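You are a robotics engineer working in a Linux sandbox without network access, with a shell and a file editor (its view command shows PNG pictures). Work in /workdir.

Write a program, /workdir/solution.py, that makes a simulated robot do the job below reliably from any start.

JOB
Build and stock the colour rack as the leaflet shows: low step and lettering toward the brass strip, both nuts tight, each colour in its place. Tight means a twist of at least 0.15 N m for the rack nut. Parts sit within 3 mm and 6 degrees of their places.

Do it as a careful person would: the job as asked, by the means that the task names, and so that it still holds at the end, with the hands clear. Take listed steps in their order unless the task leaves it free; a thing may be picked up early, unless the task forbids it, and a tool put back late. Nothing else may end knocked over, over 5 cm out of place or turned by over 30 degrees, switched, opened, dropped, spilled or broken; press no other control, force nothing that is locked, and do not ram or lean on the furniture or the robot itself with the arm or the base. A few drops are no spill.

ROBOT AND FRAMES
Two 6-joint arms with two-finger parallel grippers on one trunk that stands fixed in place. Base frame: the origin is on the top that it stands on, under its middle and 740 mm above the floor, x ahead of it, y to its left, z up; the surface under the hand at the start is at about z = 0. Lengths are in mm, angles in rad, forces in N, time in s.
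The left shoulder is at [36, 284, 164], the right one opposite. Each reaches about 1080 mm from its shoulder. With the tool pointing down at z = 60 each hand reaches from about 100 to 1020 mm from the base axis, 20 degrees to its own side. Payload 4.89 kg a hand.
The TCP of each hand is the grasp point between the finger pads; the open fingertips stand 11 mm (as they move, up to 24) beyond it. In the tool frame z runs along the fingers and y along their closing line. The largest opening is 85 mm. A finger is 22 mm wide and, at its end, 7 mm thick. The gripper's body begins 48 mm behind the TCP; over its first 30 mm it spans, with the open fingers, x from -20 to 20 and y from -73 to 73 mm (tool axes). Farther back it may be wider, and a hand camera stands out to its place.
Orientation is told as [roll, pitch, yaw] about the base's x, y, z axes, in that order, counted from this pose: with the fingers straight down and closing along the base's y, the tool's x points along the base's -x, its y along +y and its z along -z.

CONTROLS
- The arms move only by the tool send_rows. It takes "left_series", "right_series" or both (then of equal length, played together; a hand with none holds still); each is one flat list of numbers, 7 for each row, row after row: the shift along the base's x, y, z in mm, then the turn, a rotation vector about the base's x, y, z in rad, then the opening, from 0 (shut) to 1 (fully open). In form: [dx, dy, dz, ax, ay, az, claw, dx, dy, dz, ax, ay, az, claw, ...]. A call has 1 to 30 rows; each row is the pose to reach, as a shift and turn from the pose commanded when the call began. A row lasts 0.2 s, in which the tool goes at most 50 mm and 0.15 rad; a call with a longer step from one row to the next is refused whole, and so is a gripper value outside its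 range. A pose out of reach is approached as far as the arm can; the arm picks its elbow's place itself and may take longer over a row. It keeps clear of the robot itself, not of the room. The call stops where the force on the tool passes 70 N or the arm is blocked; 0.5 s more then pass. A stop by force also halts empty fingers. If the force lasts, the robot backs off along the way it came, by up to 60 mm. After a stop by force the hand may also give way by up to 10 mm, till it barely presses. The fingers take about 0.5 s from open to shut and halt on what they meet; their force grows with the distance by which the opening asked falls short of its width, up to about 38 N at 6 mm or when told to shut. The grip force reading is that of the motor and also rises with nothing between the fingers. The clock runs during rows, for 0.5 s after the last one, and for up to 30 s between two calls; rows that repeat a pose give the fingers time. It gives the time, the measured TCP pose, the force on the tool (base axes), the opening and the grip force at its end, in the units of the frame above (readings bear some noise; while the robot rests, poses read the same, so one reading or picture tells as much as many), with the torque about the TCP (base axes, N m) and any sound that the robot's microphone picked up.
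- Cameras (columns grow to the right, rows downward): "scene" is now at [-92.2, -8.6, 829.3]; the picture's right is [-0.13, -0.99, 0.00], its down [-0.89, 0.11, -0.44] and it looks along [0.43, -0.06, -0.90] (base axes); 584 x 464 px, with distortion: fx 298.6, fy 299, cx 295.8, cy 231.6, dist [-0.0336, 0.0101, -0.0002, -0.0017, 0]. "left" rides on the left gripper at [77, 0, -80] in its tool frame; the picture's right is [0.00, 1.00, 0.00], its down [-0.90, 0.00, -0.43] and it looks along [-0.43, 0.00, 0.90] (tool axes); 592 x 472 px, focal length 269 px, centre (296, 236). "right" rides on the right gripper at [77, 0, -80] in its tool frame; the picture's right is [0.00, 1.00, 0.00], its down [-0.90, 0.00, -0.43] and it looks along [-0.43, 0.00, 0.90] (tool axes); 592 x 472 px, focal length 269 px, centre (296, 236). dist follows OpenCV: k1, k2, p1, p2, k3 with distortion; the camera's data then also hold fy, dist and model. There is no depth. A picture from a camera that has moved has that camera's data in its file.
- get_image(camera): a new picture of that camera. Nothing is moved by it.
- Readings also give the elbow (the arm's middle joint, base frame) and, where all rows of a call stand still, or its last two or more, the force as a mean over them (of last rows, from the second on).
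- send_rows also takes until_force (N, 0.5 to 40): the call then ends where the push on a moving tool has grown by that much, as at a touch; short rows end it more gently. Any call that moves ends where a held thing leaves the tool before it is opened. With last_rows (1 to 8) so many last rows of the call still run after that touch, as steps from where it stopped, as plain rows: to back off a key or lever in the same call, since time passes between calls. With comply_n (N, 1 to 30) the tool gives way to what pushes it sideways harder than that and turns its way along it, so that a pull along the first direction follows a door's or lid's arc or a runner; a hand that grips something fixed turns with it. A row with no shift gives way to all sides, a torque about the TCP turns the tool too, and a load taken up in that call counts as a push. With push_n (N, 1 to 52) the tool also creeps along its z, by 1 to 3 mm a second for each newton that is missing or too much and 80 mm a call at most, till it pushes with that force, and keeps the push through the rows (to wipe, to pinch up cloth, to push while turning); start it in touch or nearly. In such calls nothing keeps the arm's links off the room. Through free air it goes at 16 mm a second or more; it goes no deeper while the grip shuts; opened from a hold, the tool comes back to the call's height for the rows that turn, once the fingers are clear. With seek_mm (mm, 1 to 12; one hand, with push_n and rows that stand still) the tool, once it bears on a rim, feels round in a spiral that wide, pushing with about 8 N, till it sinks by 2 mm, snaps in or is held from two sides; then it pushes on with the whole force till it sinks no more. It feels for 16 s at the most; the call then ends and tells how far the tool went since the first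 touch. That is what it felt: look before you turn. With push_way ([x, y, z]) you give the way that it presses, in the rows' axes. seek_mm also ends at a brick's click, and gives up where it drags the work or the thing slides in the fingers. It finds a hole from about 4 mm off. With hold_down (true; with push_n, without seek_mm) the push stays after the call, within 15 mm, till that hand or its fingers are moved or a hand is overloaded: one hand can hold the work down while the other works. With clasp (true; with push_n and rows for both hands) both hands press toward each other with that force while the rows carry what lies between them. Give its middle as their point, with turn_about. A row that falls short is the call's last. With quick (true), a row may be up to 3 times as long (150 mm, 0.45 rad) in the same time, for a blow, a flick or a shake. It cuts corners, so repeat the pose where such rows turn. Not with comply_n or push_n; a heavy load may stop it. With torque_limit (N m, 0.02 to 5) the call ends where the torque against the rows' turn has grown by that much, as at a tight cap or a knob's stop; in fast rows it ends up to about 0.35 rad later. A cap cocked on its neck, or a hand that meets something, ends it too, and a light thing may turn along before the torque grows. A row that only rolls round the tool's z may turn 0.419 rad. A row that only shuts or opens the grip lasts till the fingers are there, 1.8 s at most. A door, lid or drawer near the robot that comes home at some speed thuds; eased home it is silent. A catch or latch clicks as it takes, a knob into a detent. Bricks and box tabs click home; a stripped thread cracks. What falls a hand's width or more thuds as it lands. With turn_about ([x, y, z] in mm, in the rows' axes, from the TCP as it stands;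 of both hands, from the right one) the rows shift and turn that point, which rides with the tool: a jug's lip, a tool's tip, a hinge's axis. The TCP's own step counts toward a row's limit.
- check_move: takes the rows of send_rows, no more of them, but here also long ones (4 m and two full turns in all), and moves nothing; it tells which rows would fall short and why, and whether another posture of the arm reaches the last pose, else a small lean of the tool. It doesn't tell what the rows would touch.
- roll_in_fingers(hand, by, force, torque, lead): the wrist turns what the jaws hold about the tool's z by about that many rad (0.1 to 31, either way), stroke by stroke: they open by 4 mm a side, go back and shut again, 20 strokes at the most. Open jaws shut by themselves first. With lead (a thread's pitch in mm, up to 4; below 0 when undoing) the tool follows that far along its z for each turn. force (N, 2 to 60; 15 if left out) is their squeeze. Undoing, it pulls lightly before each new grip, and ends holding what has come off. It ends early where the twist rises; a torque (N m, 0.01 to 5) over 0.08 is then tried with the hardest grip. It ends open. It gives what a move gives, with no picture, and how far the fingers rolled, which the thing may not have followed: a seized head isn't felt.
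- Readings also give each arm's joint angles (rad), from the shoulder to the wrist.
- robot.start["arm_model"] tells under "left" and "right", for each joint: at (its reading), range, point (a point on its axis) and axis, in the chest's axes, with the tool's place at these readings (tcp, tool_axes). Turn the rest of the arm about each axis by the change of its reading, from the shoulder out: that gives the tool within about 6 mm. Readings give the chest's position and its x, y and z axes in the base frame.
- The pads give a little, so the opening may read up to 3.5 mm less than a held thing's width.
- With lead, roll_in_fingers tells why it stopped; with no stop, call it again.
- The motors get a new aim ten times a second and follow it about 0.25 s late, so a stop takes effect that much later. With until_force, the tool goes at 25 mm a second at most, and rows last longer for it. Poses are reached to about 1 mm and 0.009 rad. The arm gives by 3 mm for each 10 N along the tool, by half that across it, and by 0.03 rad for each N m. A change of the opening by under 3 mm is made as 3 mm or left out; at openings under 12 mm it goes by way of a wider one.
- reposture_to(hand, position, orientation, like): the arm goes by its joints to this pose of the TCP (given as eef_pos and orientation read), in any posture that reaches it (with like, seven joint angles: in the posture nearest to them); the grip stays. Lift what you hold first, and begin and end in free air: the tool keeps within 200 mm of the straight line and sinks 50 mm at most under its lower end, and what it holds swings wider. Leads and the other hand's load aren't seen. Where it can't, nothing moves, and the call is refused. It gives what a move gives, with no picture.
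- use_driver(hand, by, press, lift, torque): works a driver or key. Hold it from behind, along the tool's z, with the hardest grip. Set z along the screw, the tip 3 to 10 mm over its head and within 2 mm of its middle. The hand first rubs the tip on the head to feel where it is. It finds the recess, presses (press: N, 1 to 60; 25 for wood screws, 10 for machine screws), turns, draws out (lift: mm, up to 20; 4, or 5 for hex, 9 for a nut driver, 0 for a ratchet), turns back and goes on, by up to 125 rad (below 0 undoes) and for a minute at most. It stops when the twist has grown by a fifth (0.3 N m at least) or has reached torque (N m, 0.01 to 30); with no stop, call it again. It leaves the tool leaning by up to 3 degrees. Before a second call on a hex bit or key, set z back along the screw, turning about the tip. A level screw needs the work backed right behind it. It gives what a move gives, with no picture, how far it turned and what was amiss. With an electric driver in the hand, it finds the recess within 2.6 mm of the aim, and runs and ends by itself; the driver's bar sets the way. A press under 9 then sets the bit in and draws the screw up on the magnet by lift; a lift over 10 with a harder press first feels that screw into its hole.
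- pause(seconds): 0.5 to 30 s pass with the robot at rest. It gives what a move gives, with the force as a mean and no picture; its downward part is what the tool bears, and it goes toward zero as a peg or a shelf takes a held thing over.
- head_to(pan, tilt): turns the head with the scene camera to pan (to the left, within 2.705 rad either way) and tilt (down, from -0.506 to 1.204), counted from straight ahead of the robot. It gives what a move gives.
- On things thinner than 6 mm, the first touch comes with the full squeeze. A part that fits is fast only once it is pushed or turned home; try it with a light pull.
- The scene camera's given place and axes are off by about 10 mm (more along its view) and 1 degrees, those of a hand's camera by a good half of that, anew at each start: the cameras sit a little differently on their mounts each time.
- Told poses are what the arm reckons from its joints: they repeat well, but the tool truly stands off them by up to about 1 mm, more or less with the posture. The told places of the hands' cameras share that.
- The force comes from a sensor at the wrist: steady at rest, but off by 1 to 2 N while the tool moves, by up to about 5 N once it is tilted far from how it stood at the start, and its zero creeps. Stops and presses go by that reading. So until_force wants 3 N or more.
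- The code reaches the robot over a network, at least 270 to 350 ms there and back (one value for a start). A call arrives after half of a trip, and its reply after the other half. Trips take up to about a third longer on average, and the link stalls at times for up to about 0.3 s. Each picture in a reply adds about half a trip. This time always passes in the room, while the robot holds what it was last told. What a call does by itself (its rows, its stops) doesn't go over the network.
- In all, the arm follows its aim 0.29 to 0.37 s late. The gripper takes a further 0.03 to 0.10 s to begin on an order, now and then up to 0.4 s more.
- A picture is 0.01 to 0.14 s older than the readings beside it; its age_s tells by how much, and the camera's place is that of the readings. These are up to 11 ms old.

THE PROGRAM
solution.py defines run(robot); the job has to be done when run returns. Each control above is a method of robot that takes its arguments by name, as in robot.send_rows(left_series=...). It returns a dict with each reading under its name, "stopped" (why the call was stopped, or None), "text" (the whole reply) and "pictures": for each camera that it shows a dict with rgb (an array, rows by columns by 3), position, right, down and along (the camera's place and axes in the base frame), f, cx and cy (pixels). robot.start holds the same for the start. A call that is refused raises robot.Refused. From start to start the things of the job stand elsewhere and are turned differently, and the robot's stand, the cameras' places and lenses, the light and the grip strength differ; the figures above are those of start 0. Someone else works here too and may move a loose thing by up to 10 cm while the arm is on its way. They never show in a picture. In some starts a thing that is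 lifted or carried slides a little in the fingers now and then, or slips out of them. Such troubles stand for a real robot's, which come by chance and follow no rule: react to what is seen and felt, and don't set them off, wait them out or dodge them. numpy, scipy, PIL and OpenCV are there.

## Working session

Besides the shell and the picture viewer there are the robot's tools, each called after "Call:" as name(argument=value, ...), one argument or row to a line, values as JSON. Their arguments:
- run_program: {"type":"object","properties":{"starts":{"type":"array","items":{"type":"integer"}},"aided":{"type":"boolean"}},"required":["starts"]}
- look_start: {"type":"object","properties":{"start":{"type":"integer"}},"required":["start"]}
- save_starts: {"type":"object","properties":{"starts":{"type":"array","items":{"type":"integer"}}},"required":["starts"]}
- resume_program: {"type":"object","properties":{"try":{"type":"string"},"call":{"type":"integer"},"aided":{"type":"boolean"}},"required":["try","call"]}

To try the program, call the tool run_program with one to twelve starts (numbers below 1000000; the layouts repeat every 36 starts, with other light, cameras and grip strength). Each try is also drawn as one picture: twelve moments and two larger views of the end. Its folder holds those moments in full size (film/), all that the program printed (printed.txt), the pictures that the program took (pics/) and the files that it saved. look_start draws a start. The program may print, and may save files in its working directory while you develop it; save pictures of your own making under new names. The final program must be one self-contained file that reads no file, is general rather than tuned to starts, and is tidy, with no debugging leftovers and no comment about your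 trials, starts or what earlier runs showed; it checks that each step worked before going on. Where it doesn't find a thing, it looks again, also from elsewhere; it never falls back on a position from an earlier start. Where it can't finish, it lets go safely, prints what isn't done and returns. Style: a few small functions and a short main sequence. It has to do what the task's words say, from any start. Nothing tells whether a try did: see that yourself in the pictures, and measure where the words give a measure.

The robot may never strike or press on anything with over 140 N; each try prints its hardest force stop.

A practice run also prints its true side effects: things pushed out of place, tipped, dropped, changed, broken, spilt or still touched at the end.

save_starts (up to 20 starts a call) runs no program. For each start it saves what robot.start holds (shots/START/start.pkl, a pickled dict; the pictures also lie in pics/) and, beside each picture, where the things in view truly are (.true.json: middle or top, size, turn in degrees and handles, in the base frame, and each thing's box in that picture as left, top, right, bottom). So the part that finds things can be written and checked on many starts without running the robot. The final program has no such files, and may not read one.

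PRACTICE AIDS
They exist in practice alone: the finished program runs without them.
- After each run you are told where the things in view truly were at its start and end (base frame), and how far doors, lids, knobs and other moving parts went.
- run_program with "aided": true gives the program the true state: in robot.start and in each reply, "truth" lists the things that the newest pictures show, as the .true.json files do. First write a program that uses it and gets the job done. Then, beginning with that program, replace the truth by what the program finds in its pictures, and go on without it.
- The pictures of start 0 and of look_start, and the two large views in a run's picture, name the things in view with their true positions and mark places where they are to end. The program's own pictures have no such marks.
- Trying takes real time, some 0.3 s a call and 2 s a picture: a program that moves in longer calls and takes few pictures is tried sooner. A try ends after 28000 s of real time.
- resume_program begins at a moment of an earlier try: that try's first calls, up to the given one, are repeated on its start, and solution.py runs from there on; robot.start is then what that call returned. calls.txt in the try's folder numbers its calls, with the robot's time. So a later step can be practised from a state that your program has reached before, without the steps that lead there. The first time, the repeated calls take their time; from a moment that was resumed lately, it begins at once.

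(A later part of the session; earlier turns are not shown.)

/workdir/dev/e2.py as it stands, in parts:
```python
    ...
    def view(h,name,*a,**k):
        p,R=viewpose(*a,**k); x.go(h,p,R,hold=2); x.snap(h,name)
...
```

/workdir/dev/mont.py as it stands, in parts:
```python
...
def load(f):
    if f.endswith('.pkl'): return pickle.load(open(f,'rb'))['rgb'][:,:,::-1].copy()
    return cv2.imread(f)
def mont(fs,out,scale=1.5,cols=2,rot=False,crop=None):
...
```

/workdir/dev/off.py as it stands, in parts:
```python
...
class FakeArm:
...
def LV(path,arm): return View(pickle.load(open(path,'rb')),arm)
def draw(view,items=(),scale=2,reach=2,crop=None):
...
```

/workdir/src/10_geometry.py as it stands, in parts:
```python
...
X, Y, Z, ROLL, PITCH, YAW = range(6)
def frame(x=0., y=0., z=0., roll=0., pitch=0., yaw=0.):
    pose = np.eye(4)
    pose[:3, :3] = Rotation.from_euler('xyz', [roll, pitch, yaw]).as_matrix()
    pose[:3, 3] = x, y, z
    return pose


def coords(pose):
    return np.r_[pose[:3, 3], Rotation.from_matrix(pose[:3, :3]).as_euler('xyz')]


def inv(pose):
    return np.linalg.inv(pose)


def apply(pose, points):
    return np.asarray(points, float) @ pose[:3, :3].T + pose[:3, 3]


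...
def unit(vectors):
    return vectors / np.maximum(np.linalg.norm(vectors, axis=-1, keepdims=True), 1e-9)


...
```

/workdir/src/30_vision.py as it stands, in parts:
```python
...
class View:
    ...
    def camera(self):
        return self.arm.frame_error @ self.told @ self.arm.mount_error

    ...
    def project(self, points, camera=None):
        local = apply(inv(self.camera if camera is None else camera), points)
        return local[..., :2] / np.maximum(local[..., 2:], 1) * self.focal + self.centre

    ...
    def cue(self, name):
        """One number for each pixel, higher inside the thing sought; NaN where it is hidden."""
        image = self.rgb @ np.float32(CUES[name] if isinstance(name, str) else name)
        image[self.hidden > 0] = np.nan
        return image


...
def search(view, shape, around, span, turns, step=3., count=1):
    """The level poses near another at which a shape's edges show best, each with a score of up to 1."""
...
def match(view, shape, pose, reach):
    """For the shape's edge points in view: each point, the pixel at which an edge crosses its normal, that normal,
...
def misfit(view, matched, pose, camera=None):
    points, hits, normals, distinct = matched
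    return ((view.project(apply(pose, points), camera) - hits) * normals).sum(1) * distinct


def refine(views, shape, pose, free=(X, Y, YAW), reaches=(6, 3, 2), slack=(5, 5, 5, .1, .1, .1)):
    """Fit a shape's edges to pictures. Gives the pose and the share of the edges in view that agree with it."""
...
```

View /workdir/tmp/m.png

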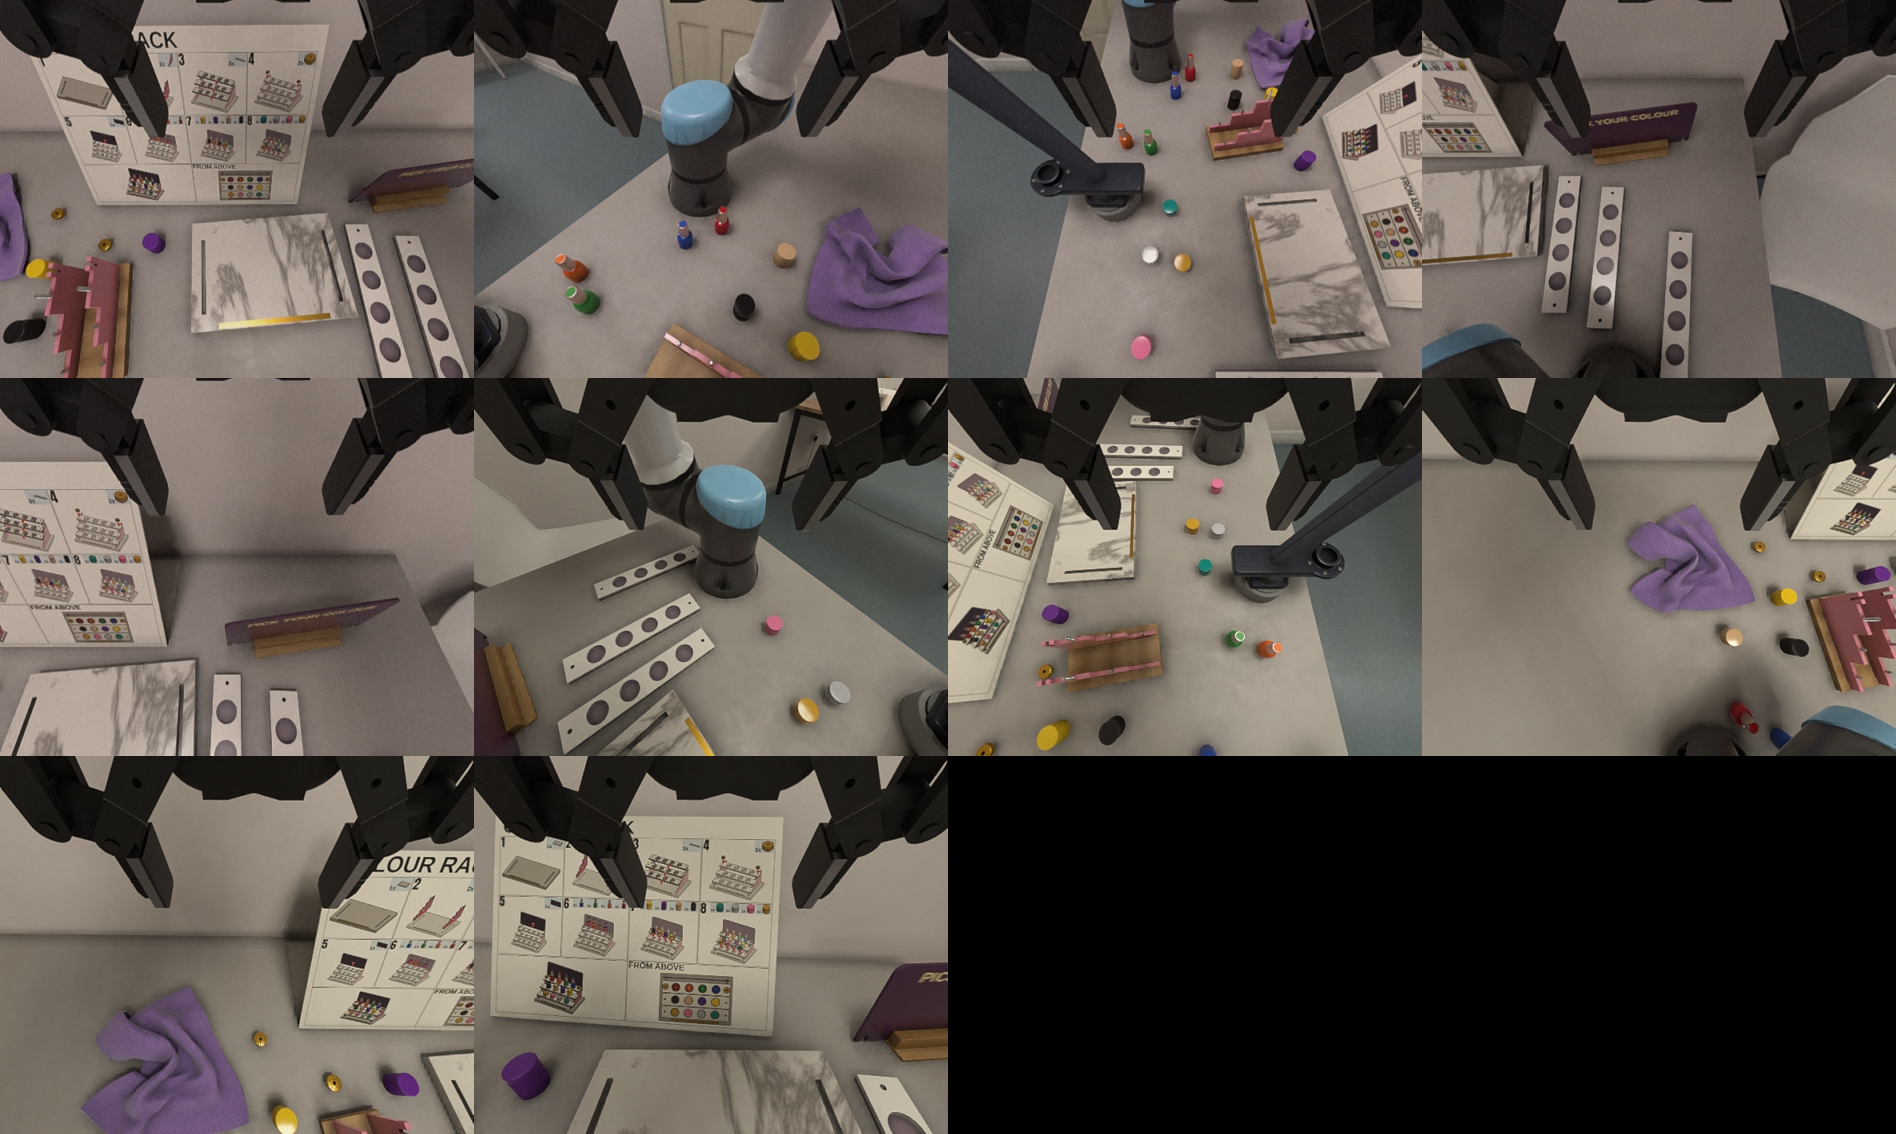

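```bash
cd /workdir
cat dev/meas.py; cat dev/ba.py | head -30; python3 dev/mont.py runs/005_start0/s[0-6].pkl runs/005_start0/nut0.pkl runs/005_start0/b0.pkl -r -s 1 -c 3
```

```text
from ba import *
cal=pickle.load(open('/workdir/tmp/cal0.pkl','rb'))
def grid(p,d,o,ex,ey,a0,a1,b0,b1,res,step=10):
    ex=np.array(ex,float);ey=np.array(ey,float)
    im=ortho(p,d,np.array(o)+a0*ex+b1*ey,ex,-ey,a1-a0,b1-b0,res)[:,:,::-1].copy()
    for a in np.arange(np.ceil(a0/step)*step,a1,step):
        u=int(round((a-a0)/res)); cv2.putText(im,'%d'%a,(u-10,12),0,0.38,(0,0,255))
        for b in np.arange(np.ceil(b0/step)*step,b1,step):
            v=int(round((b1-b)/res)); cv2.drawMarker(im,(u,v),(0,255,0),0,5); cv2.putText(im,'%d'%b,(0,v+4),0,0.38,(0,0,255))
    return im
if __name__=='__main__':
    a=np.radians(6); ex=[np.cos(a),np.sin(a),0]; n=np.array([-np.sin(a),np.cos(a),0])
    o=np.array([278,179,0])-3*n
    A=grid(L('s3'),cal['left'],o,ex,[0,0,1],-90,90,0,125,0.125)
    cv2.imwrite('/workdir/tmp/a.png',A)
    B=grid(L('slotL'),cal['left'],[376,-5,17.7],[1,0,0],[0,1,0],-100,100,100,140,0.125)
    C=grid(L('slotR'),cal['left'],[376,-5,17.7],[1,0,0],[0,1,0],-100,100,-140,-70,0.125)
    E=grid(L('sh0'),cal['right'],[294,-215,10.2],[np.cos(.02),-np.sin(.02),0],[np.sin(.02),np.cos(.02),0],-65,135,-30,30,0.125)
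    cv2.imwrite('/workdir/tmp/b.png',np.vstack([B,C,E]))
import pickle,cv2,numpy as np,glob,itertools
from scipy.optimize import least_squares
from scipy.spatial.transform import Rotation as Rot
D='/workdir/runs/005_start0/'
def L(n,D=D): return pickle.load(open(D+n+'.pkl','rb'))
def cam(p,d):
    A=np.column_stack([p['right'],p['down'],p['along']]); u,_,v=np.linalg.svd(A); A=u@v
    return p['position']+A@d[:3],A@Rot.from_rotvec(d[3:6]).as_matrix()
def proj(p,d,X):
    C,R=cam(p,d); q=(np.atleast_2d(X)-C)@R
    return q[:,:2]/q[:,2:]*p['f']+[p['cx']-.5,p['cy']-.5]
def toplane(p,d,uv,z):
    C,R=cam(p,d); uv=np.atleast_2d(uv); r=np.column_stack([(uv-[p['cx']-.5,p['cy']-.5])/p['f'],np.ones(len(uv))])@R.T
    return C+r*((z-C[2])/r[:,2])[:,None]
def ortho(p,d,o,ex,ey,w,h,res):
    g=np.stack(np.meshgrid(np.arange(int(w/res))*res,np.arange(int(h/res))*res),-1).reshape(-1,2)
    uv=proj(p,d,np.array(o)+g[:,:1]*ex+g[:,1:]*ey).reshape(int(h/res),int(w/res),2).astype(np.float32)
    return cv2.remap(p['rgb'],uv[...,0],uv[...,1],cv2.INTER_CUBIC)
if __name__=='__main__':
  out={}
  for h in('left','right'):
    P=[L('cal_%s%d'%(h,i)) for i in range(7)]
    for p in P[:3]:
        R=Rot.from_euler('xyz',p['last'][h+'_orientation']).as_matrix()@np.diag([-1,1,-1.])
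        print(R.T@(p['position']-p['last'][h+'_eef_pos']),R.T@p['along'],R.T@p['right'])
    d=np.zeros(6); z=18
    for it in range(3):
        o=np.array([280,-145,18.]); res=0.6
        G=[cv2.cvtColor(ortho(p,d,o,np.array([1,0,0]),np.array([0,1,0]),192,280,res),cv2.COLOR_RGB2GRAY) for p in P]
        def hp(g):
```

View /workdir/tmp/m.png

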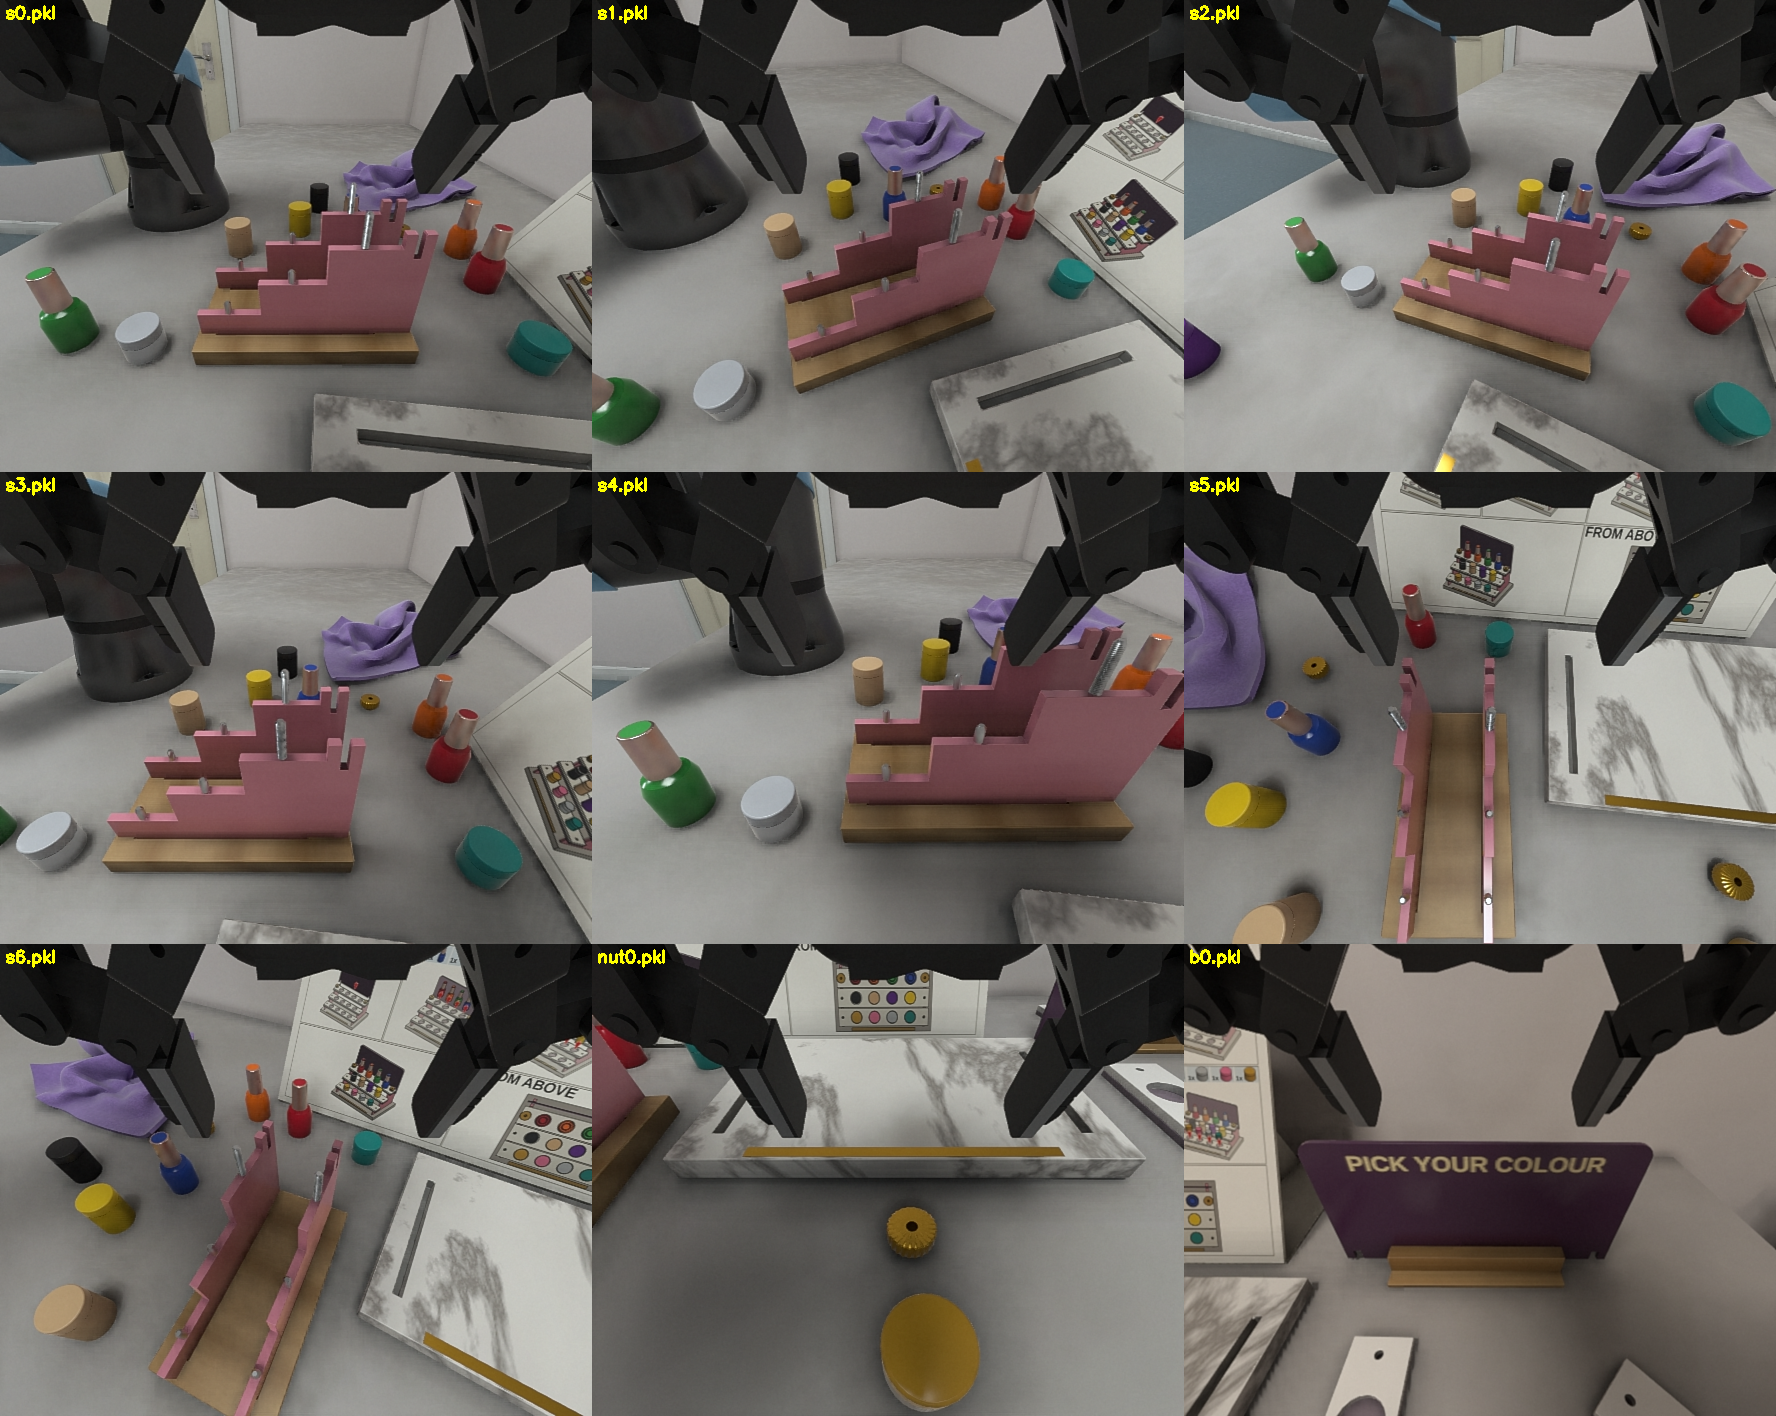

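```bash
cd /workdir && cat > dev/fit_side.py <<'E'
exec(open('/workdir/dev/off.py').read())
cal=pickle.load(open('tmp/cal0.pkl','rb'))
def mk(n):
    a=FakeArm(n); d=cal[n]; a.mount_error[:3,3]=d[:3]; a.mount_error[:3,:3]=Rotation.from_rotvec(d[3:6]).as_matrix(); return a
L,Rr=mk('left'),mk('right')
def plate(cue,profile,half,eye,counts):
    groups=[]
    for (a,b),n in zip(zip(profile,profile[1:]),counts):
        a,b=np.array([a[0],0,a[1]]),np.array([b[0],0,b[1]])
        along=unit(b-a); out=np.cross((0,1,0),along)*-1
        pts=a+(b-a)*np.linspace(0,1,n+2)[1:-1,None]
        rim=(eye-a)@out>0
        for s in(-1,1):
            face=s*eye[1]>half
            if face!=rim:
                groups.append((cue,pts+(0,s*half,0),np.tile(along,(n,1)),np.tile(out if face else (0,s,0),(n,1))))
    return groups
names='x0 x1 x2 x3 x4 x5 x6 z0 z1 z2 z3 z4 half'.split()
p0=np.array([-80,-33.5,13.7,60.8,68.1,72.8,80,37,64,91.5,101.5,83.3,3])
def shape_of(p):
    x0,x1,x2,x3,x4,x5,x6,z0,z1,z2,z3,z4,h=p
    prof=[(x0,18),(x0,z0),(x1,z0),(x1,z1),(x2,z1),(x2,z2),(x3,z2),(x3,z3),(x4,z3),(x4,z4),(x5,z4),(x5,z3),(x6,z3),(x6,18)]
    cnt=[5,12,7,12,7,12,3,2,5,1,5,2,20]
    return lambda eye: plate('pink',prof,h,eye,cnt)
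if __name__=='__main__':
    V=[LV('runs/005_start0/s%d.pkl'%i,L) for i in range(7)]
    a=np.radians(6); poses=[frame(278,179,0,yaw=a),frame(278,179,0,yaw=a)@frame(0,52)]
    poses=[refine(V,shape_of(p0),q,(X,Y,YAW,ROLL))[0] for q in poses]; print([coords(q) for q in poses])
    p=p0.copy(); fr=[X,Y,YAW,ROLL]; vals=np.zeros(8+len(p)+6)
    def un(v):
        qs=[]
        for k in(0,1):
            f=np.zeros(6); f[fr]=v[4*k:4*k+4]*[1,1,.01,.01]; qs.append(poses[k]@frame(*f))
        return qs,p0+v[8:8+len(p0)],L.mount_error@frame(*v[-6:]*[1,1,1,.003,.003,.003])
    def allm(view,shape,pose):
        out=[]
        for g in shape(apply(inv(pose),view.camera[:3,3])):
            hid=view.hidden; m=match(view,lambda e:[g],pose,2)
            idx=[int(np.argmin(np.linalg.norm(g[1]-q,axis=1))) for q in m[0]]
            out.append((idx,m))
        return out
    for it in range(4):
        qs,p,_=un(vals); eyes=[[apply(inv(q),v.camera[:3,3]) for q in qs] for v in V]
        M=[[allm(v,shape_of(p),q) for q in qs] for v in V]
        def res(vv):
            qs,p,me=un(vv); r=[]
            for i,v in enumerate(V):
                for k,q in enumerate(qs):
                    G=shape_of(p)(eyes[i][k])
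                    if len(G)!=len(M[i][k]): raise SystemExit('vis')
                    for g,(idx,m) in zip(G,M[i][k]):
                        if idx: r.append(misfit(v,(g[1][idx],*m[1:]),q,v.told@me))
            return np.concatenate(r+[.1*vv[:-6],vv[-6:]])
        s=least_squares(res,vals,loss='cauchy',f_scale=.3,max_nfev=8); vals=s.x
    qs,p,me=un(vals); print(dict(zip(names,p.round(2)))); print([coords(q) for q in qs],vals[-6:],np.median(abs(s.fun[s.fun!=0])))
    L.mount_error=me; pickle.dump((qs,me),open('tmp/sides0.pkl','wb'))
    mont([draw(V[i],[(shape_of(p),q) for q in qs],3,crop=25) for i in(1,3,5,6)],'tmp/m.png',1,2)
E
time python3 dev/fit_side.py
```

```text
[array([279.036, 177.892,   0.   ,  -0.002,   0.   ,   0.098]), array([274.274, 229.775,   0.   ,  -0.002,   0.   ,   0.104])]
{'x0': np.float64(-80.49), 'x1': np.float64(-33.31), 'x2': np.float64(13.76), 'x3': np.float64(60.87), 'x4': np.float64(67.92), 'x5': np.float64(72.93), 'x6': np.float64(79.67), 'z0': np.float64(35.62), 'z1': np.float64(63.93), 'z2': np.float64(92.03), 'z3': np.float64(103.05), 'z4': np.float64(84.73), 'half': np.float64(2.82)}
[array([278.947, 178.175,  -0.001,  -0.002,   0.   ,   0.098]), array([273.742, 230.262,  -0.001,   0.001,  -0.   ,   0.099])] [ 0.059  0.032 -0.218 -0.139  0.687 -1.876] 0.1784539960243005
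real	0m10.824s
user	0m13.020s
sys	0m0.185s
```

View /workdir/tmp/m.png

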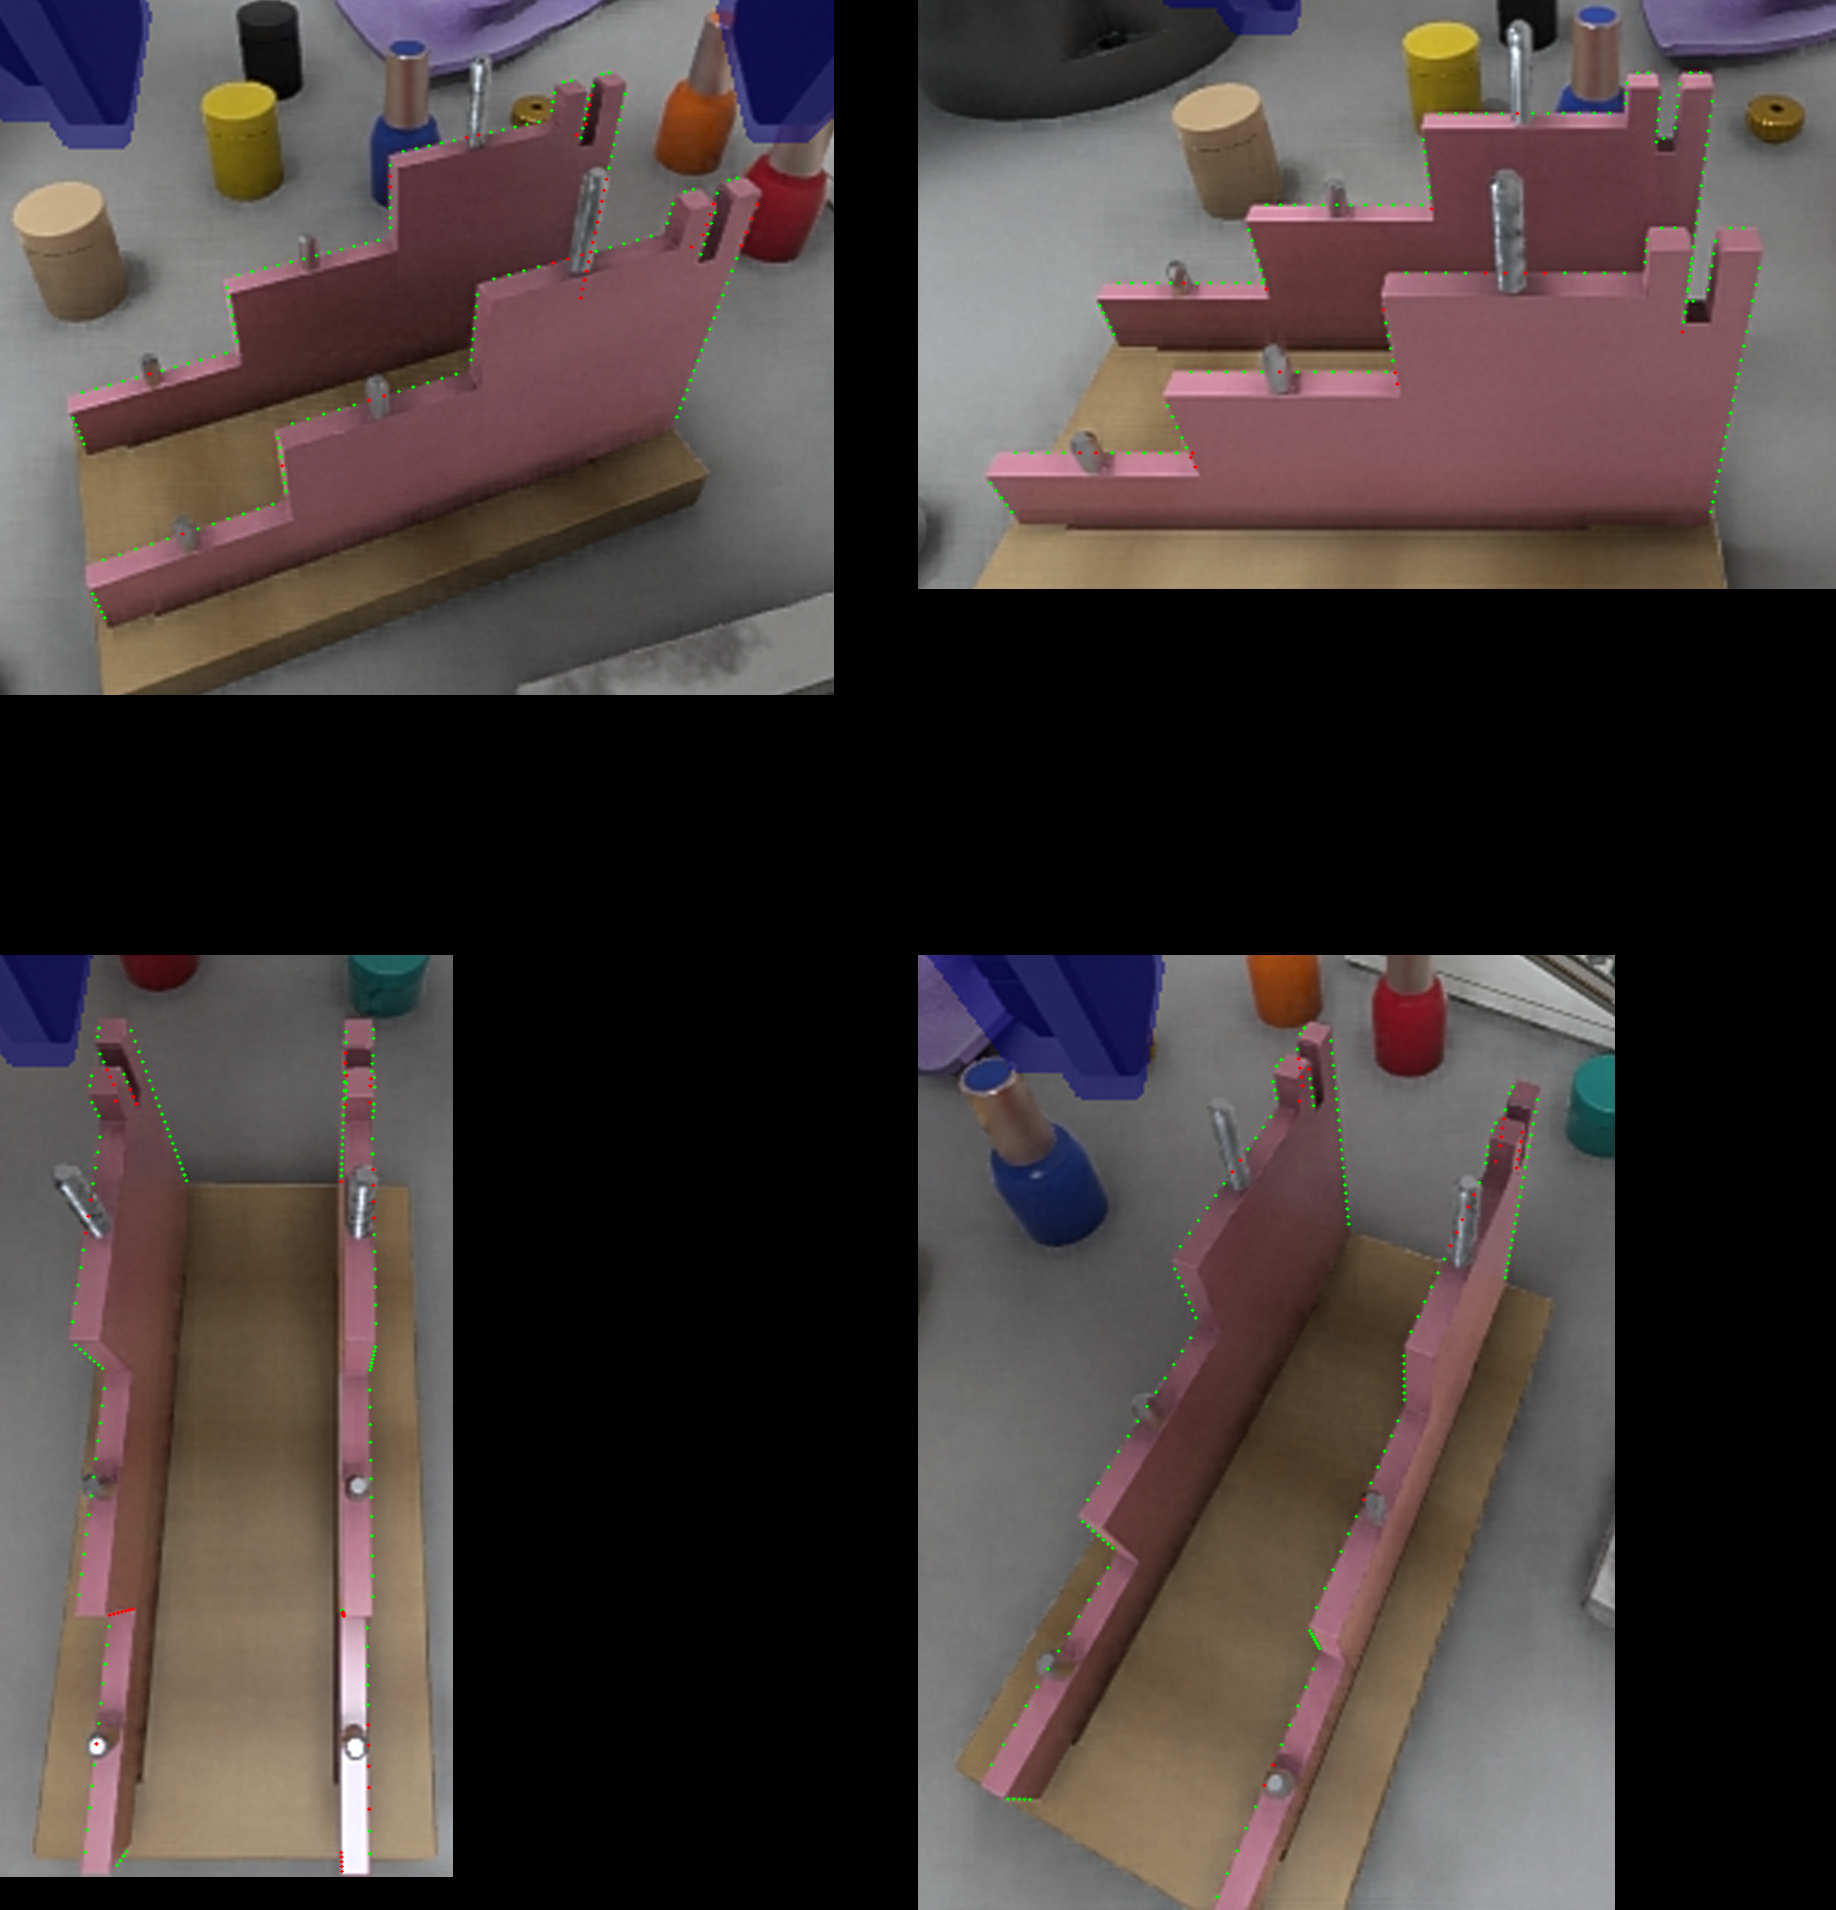

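```bash
cd /workdir && cat >> dev/off.py <<'E'
def ogrid(view,pose,a0,a1,b0,b1,res=.125,step=10,plane='xz',off=0):
    g=np.stack(np.meshgrid(np.arange(a0,a1,res),np.arange(b1,b0,-res)),-1)
    pts=np.insert(g,{'xz':1,'xy':2,'yz':0}[plane],off,axis=2)
    uv=np.float32(view.project(apply(pose,pts.reshape(-1,3))).reshape(g.shape))
    im=cv2.remap(np.clip(view.rgb*150,0,255).astype(np.uint8),uv[...,0],uv[...,1],cv2.INTER_CUBIC)[:,:,::-1].copy()
    for a in np.arange(np.ceil(a0/step)*step,a1,step):
        u=int(round((a-a0)/res)); cv2.putText(im,'%d'%a,(u-10,12),0,0.38,(0,255,255))
        for b in np.arange(np.ceil(b0/step)*step,b1,step):
            v=int(round((b1-b)/res)); cv2.drawMarker(im,(u,v),(0,255,0),0,5); cv2.putText(im,'%d'%b,(0,v+4),0,0.38,(0,255,255))
    return im
E
cat > tmp/t.py <<'E'
__name__='x'
exec(open('/workdir/dev/fit_side.py').read())
qs,me=pickle.load(open('tmp/sides0.pkl','rb')); L.mount_error=me
V=[LV('runs/005_start0/s%d.pkl'%i,L) for i in range(7)]
A=ogrid(V[4],qs[0],-85,5,5,80,plane='xz',off=-3)
B=ogrid(V[3],qs[0],-85,85,5,125,plane='xz',off=0,res=.2)
C=ogrid(V[0],qs[0],25,85,5,80,plane='xz',off=-3)
import json
t=json.load(open('shots/0/pics/'+sorted(f for f in os.listdir('shots/0/pics') if 'scene.true' in f)[0]))
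print(t if len(str(t))<1500 else str(t)[:1500])
mont([A,C,B],'tmp/m.png',1,2)
E
python3 tmp/t.py
```

```text
{'time_s': 0.0, 'things': [{'name': 'marble plinth', 'centre': [376.0, -5.0, 9.0], 'size': [270.0, 180.0, 18.0], 'yaw': -90.0, 'tilt': 0, 'foot_top_z': [0.0, 18.0], 'box': [237, 181, 328, 239]}, {'name': 'stepped side', 'centre': [272.0, 231.0, 62.0], 'size': [6.0, 160.0, 111.0], 'yaw': -84.0, 'tilt': 0, 'foot_top_z': [6.0, 117.0], 'box': [192, 207, 207, 271]}, {'name': 'stepped side', 'centre': [278.0, 179.0, 62.0], 'size': [6.0, 160.0, 111.0], 'yaw': -84.0, 'tilt': 0, 'foot_top_z': [6.0, 117.0], 'box': [211, 204, 226, 267]}, {'name': 'rack shelf', 'centre': [294.0, -215.0, 6.0], 'size': [252.0, 44.0, 11.0], 'yaw': -1.0, 'tilt': 0, 'foot_top_z': [0.0, 11.0], 'box': [338, 191, 366, 266]}, {'name': 'rack shelf', 'centre': [592.0, -329.0, 6.0], 'size': [252.0, 44.0, 11.0], 'yaw': -85.0, 'tilt': 0, 'foot_top_z': [0.0, 11.0], 'box': [332, 137, 401, 148]}, {'name': 'rack shelf', 'centre': [297.0, -460.0, 6.0], 'size': [252.0, 44.0, 11.0], 'yaw': 42.0, 'tilt': 0, 'foot_top_z': [0.0, 11.0], 'box': [390, 190, 454, 237]}, {'name': 'back board', 'centre': [494.0, -285.0, 69.0], 'size': [252.0, 4.0, 128.0], 'yaw': -90.0, 'tilt': 2, 'foot_top_z': [5.0, 133.0], 'box': [323, 142, 409, 175]}, {'name': 'gold glitter pot', 'centre': [195.0, -8.0, 13.0], 'size': [30.0, 30.0, 26.0], 'yaw': -155.0, 'tilt': 0, 'foot_top_z': [0.0, 26.0], 'box': [282, 256, 292, 268]}, {'name': 'pink glitter pot', 'centre': [270.0, -299.0, 13.0], 'size': [30.0, 30.0, 26.0], 'yaw': -161.0, 'tilt': 0, 'foot_top_z': [0
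```

View /workdir/tmp/m.png

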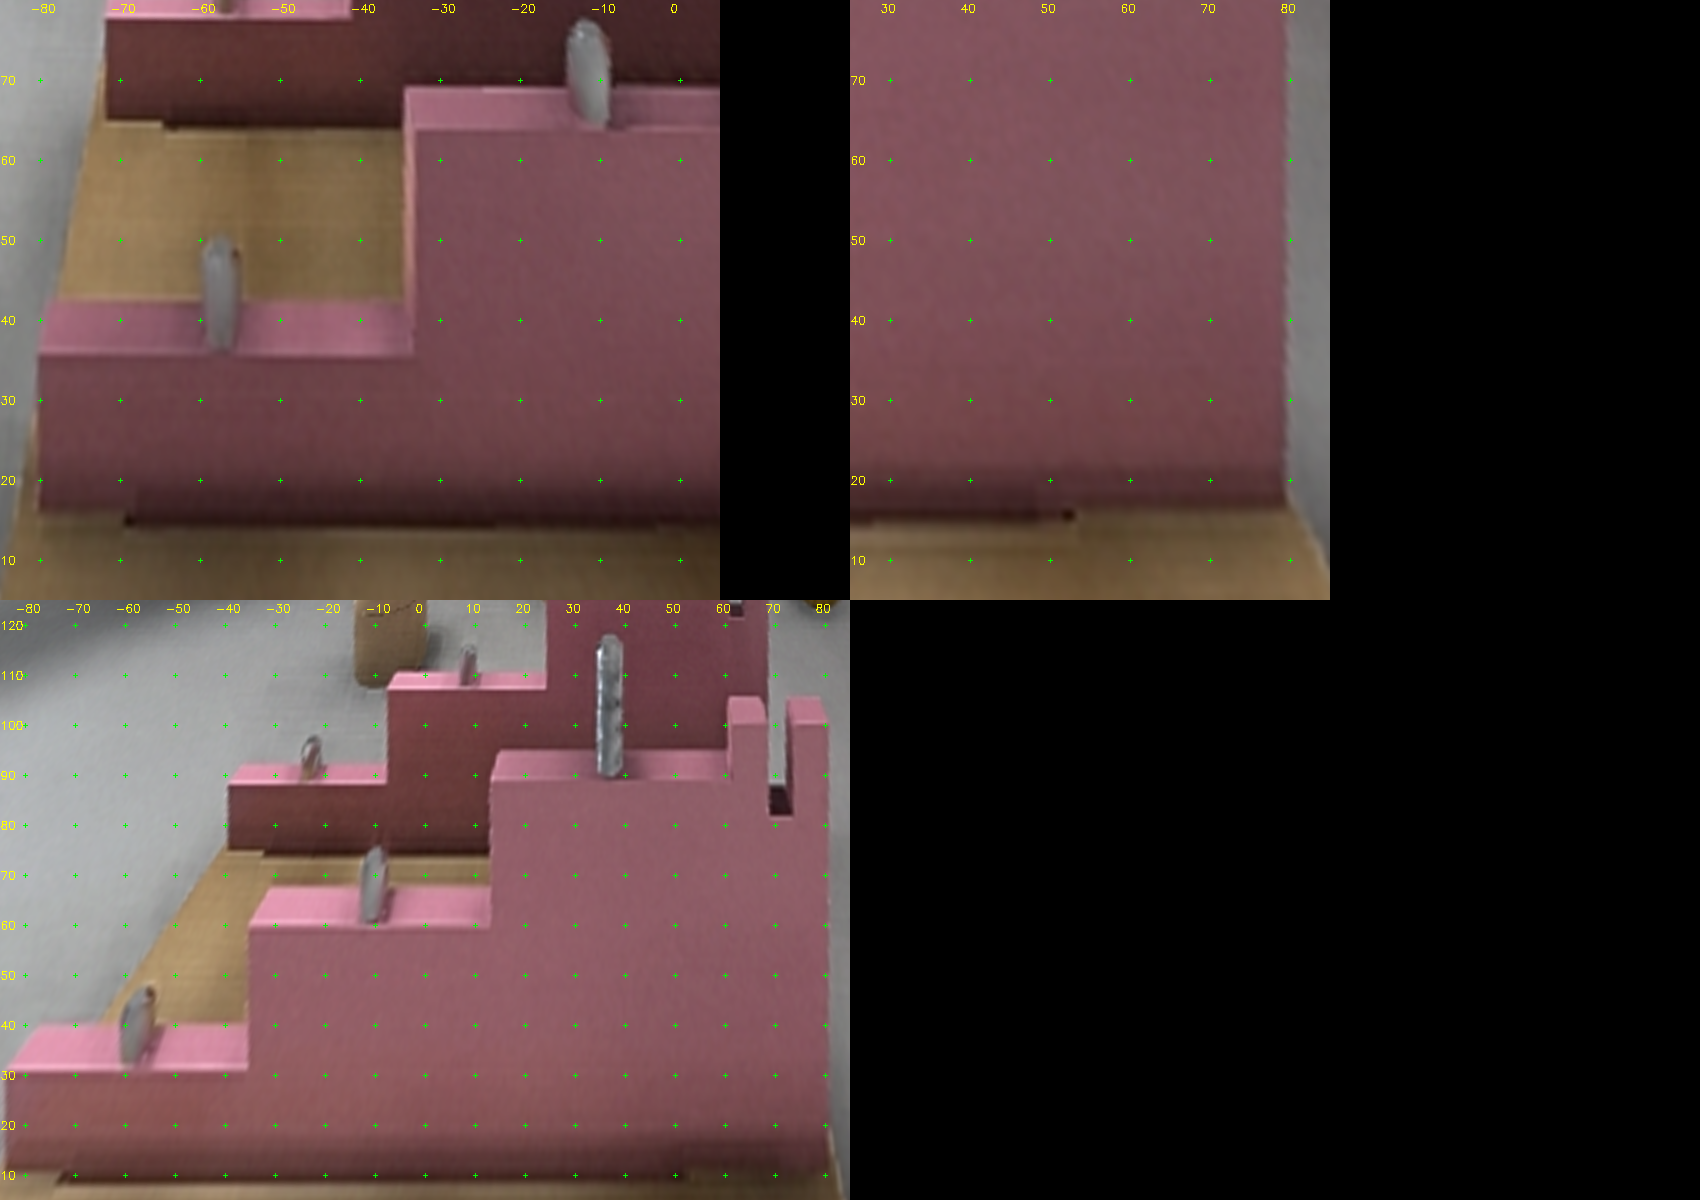

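```bash
cd /workdir && cat > tmp/t.py <<'E'
__name__='x'
exec(open('/workdir/dev/fit_side.py').read())
qs,me=pickle.load(open('tmp/sides0.pkl','rb')); L.mount_error=me
import json
t=json.load(open('shots/0/pics/000_scene.true.json'))
for th in t['things'][7:]: print(th['name'],th['centre'],th['size'])
b=[LV('runs/005_start0/b%d.pkl'%i,Rr) for i in range(3)]
P=frame(494,-285,0,yaw=-np.pi/2)
def bshape(eye):
    return plate('plum',[(-126,5),(-126,120)],2,eye,[20])+plate('plum',[(-110,133),(110,133)],2,eye,[20])+plate('plum',[(126,120),(126,5)],2,eye,[20])
out=[]
for v in b:
    q=search(v,bshape,P,(20,20),np.arange(-.1,.1,.01),1.5)[0][0]
    q,s=refine([v],bshape,q,(X,Y,YAW,ROLL)); print(coords(q),s, apply(inv(q),v.camera[:3,3]))
    out+= [ogrid(v,q,-135,-95,-5,35,res=.1,step=5,off=-2),ogrid(v,q,95,135,-5,35,res=.1,step=5,off=-2)]
out+=[ogrid(b[0],refine([b[0]],bshape,P,(X,Y,YAW,ROLL))[0],95,135,100,140,res=.1,step=5,off=-2)]
s4=LV('runs/005_start0/s4.pkl',L); s1=LV('runs/005_start0/s1.pkl',L)
for n in('nut0','nut1'):
    v=LV('runs/005_start0/%s.pkl'%n,L); im=np.clip(v.rgb*150,0,255).astype(np.uint8)[::-1,::-1,::-1]
    m=(v.cue('brass')>.5)&(np.abs(np.arange(592)-272)<60)[None]
    out.append(cv2.resize(im[235:335,270:370] if n=='nut0' else im[150:450,150:450],(400,400),interpolation=cv2.INTER_CUBIC))
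mont(out,'tmp/m.png',1,3)
E
python3 tmp/t.py
```

```text
gold glitter pot [195.0, -8.0, 13.0] [30.0, 30.0, 26.0]
pink glitter pot [270.0, -299.0, 13.0] [30.0, 30.0, 26.0]
silver glitter pot [153.0, 163.0, 13.0] [30.0, 30.0, 26.0]
teal glitter pot [448.0, 182.0, 13.0] [30.0, 30.0, 26.0]
black powder jar [282.0, 441.0, 21.0] [30.0, 30.0, 42.0]
beige powder jar [189.0, 307.0, 21.0] [30.0, 30.0, 42.0]
purple powder jar [76.0, 57.0, 21.0] [30.0, 30.0, 42.0]
yellow powder jar [258.0, 362.0, 21.0] [30.0, 30.0, 42.0]
red lacquer bottle [451.0, 267.0, 34.0] [30.0, 30.0, 68.0]
[ 496.045 -284.426    0.       0.02     0.      -1.571] 1.0 [   1.408 -164.332  227.226]
[ 480.011 -284.076    0.      -0.036    0.      -1.677] 1.0 [ -96.162 -120.77   110.372]
[ 505.47  -285.742    0.      -0.07    -0.      -1.616] 1.0 [ 115.448 -133.078  106.485]
```

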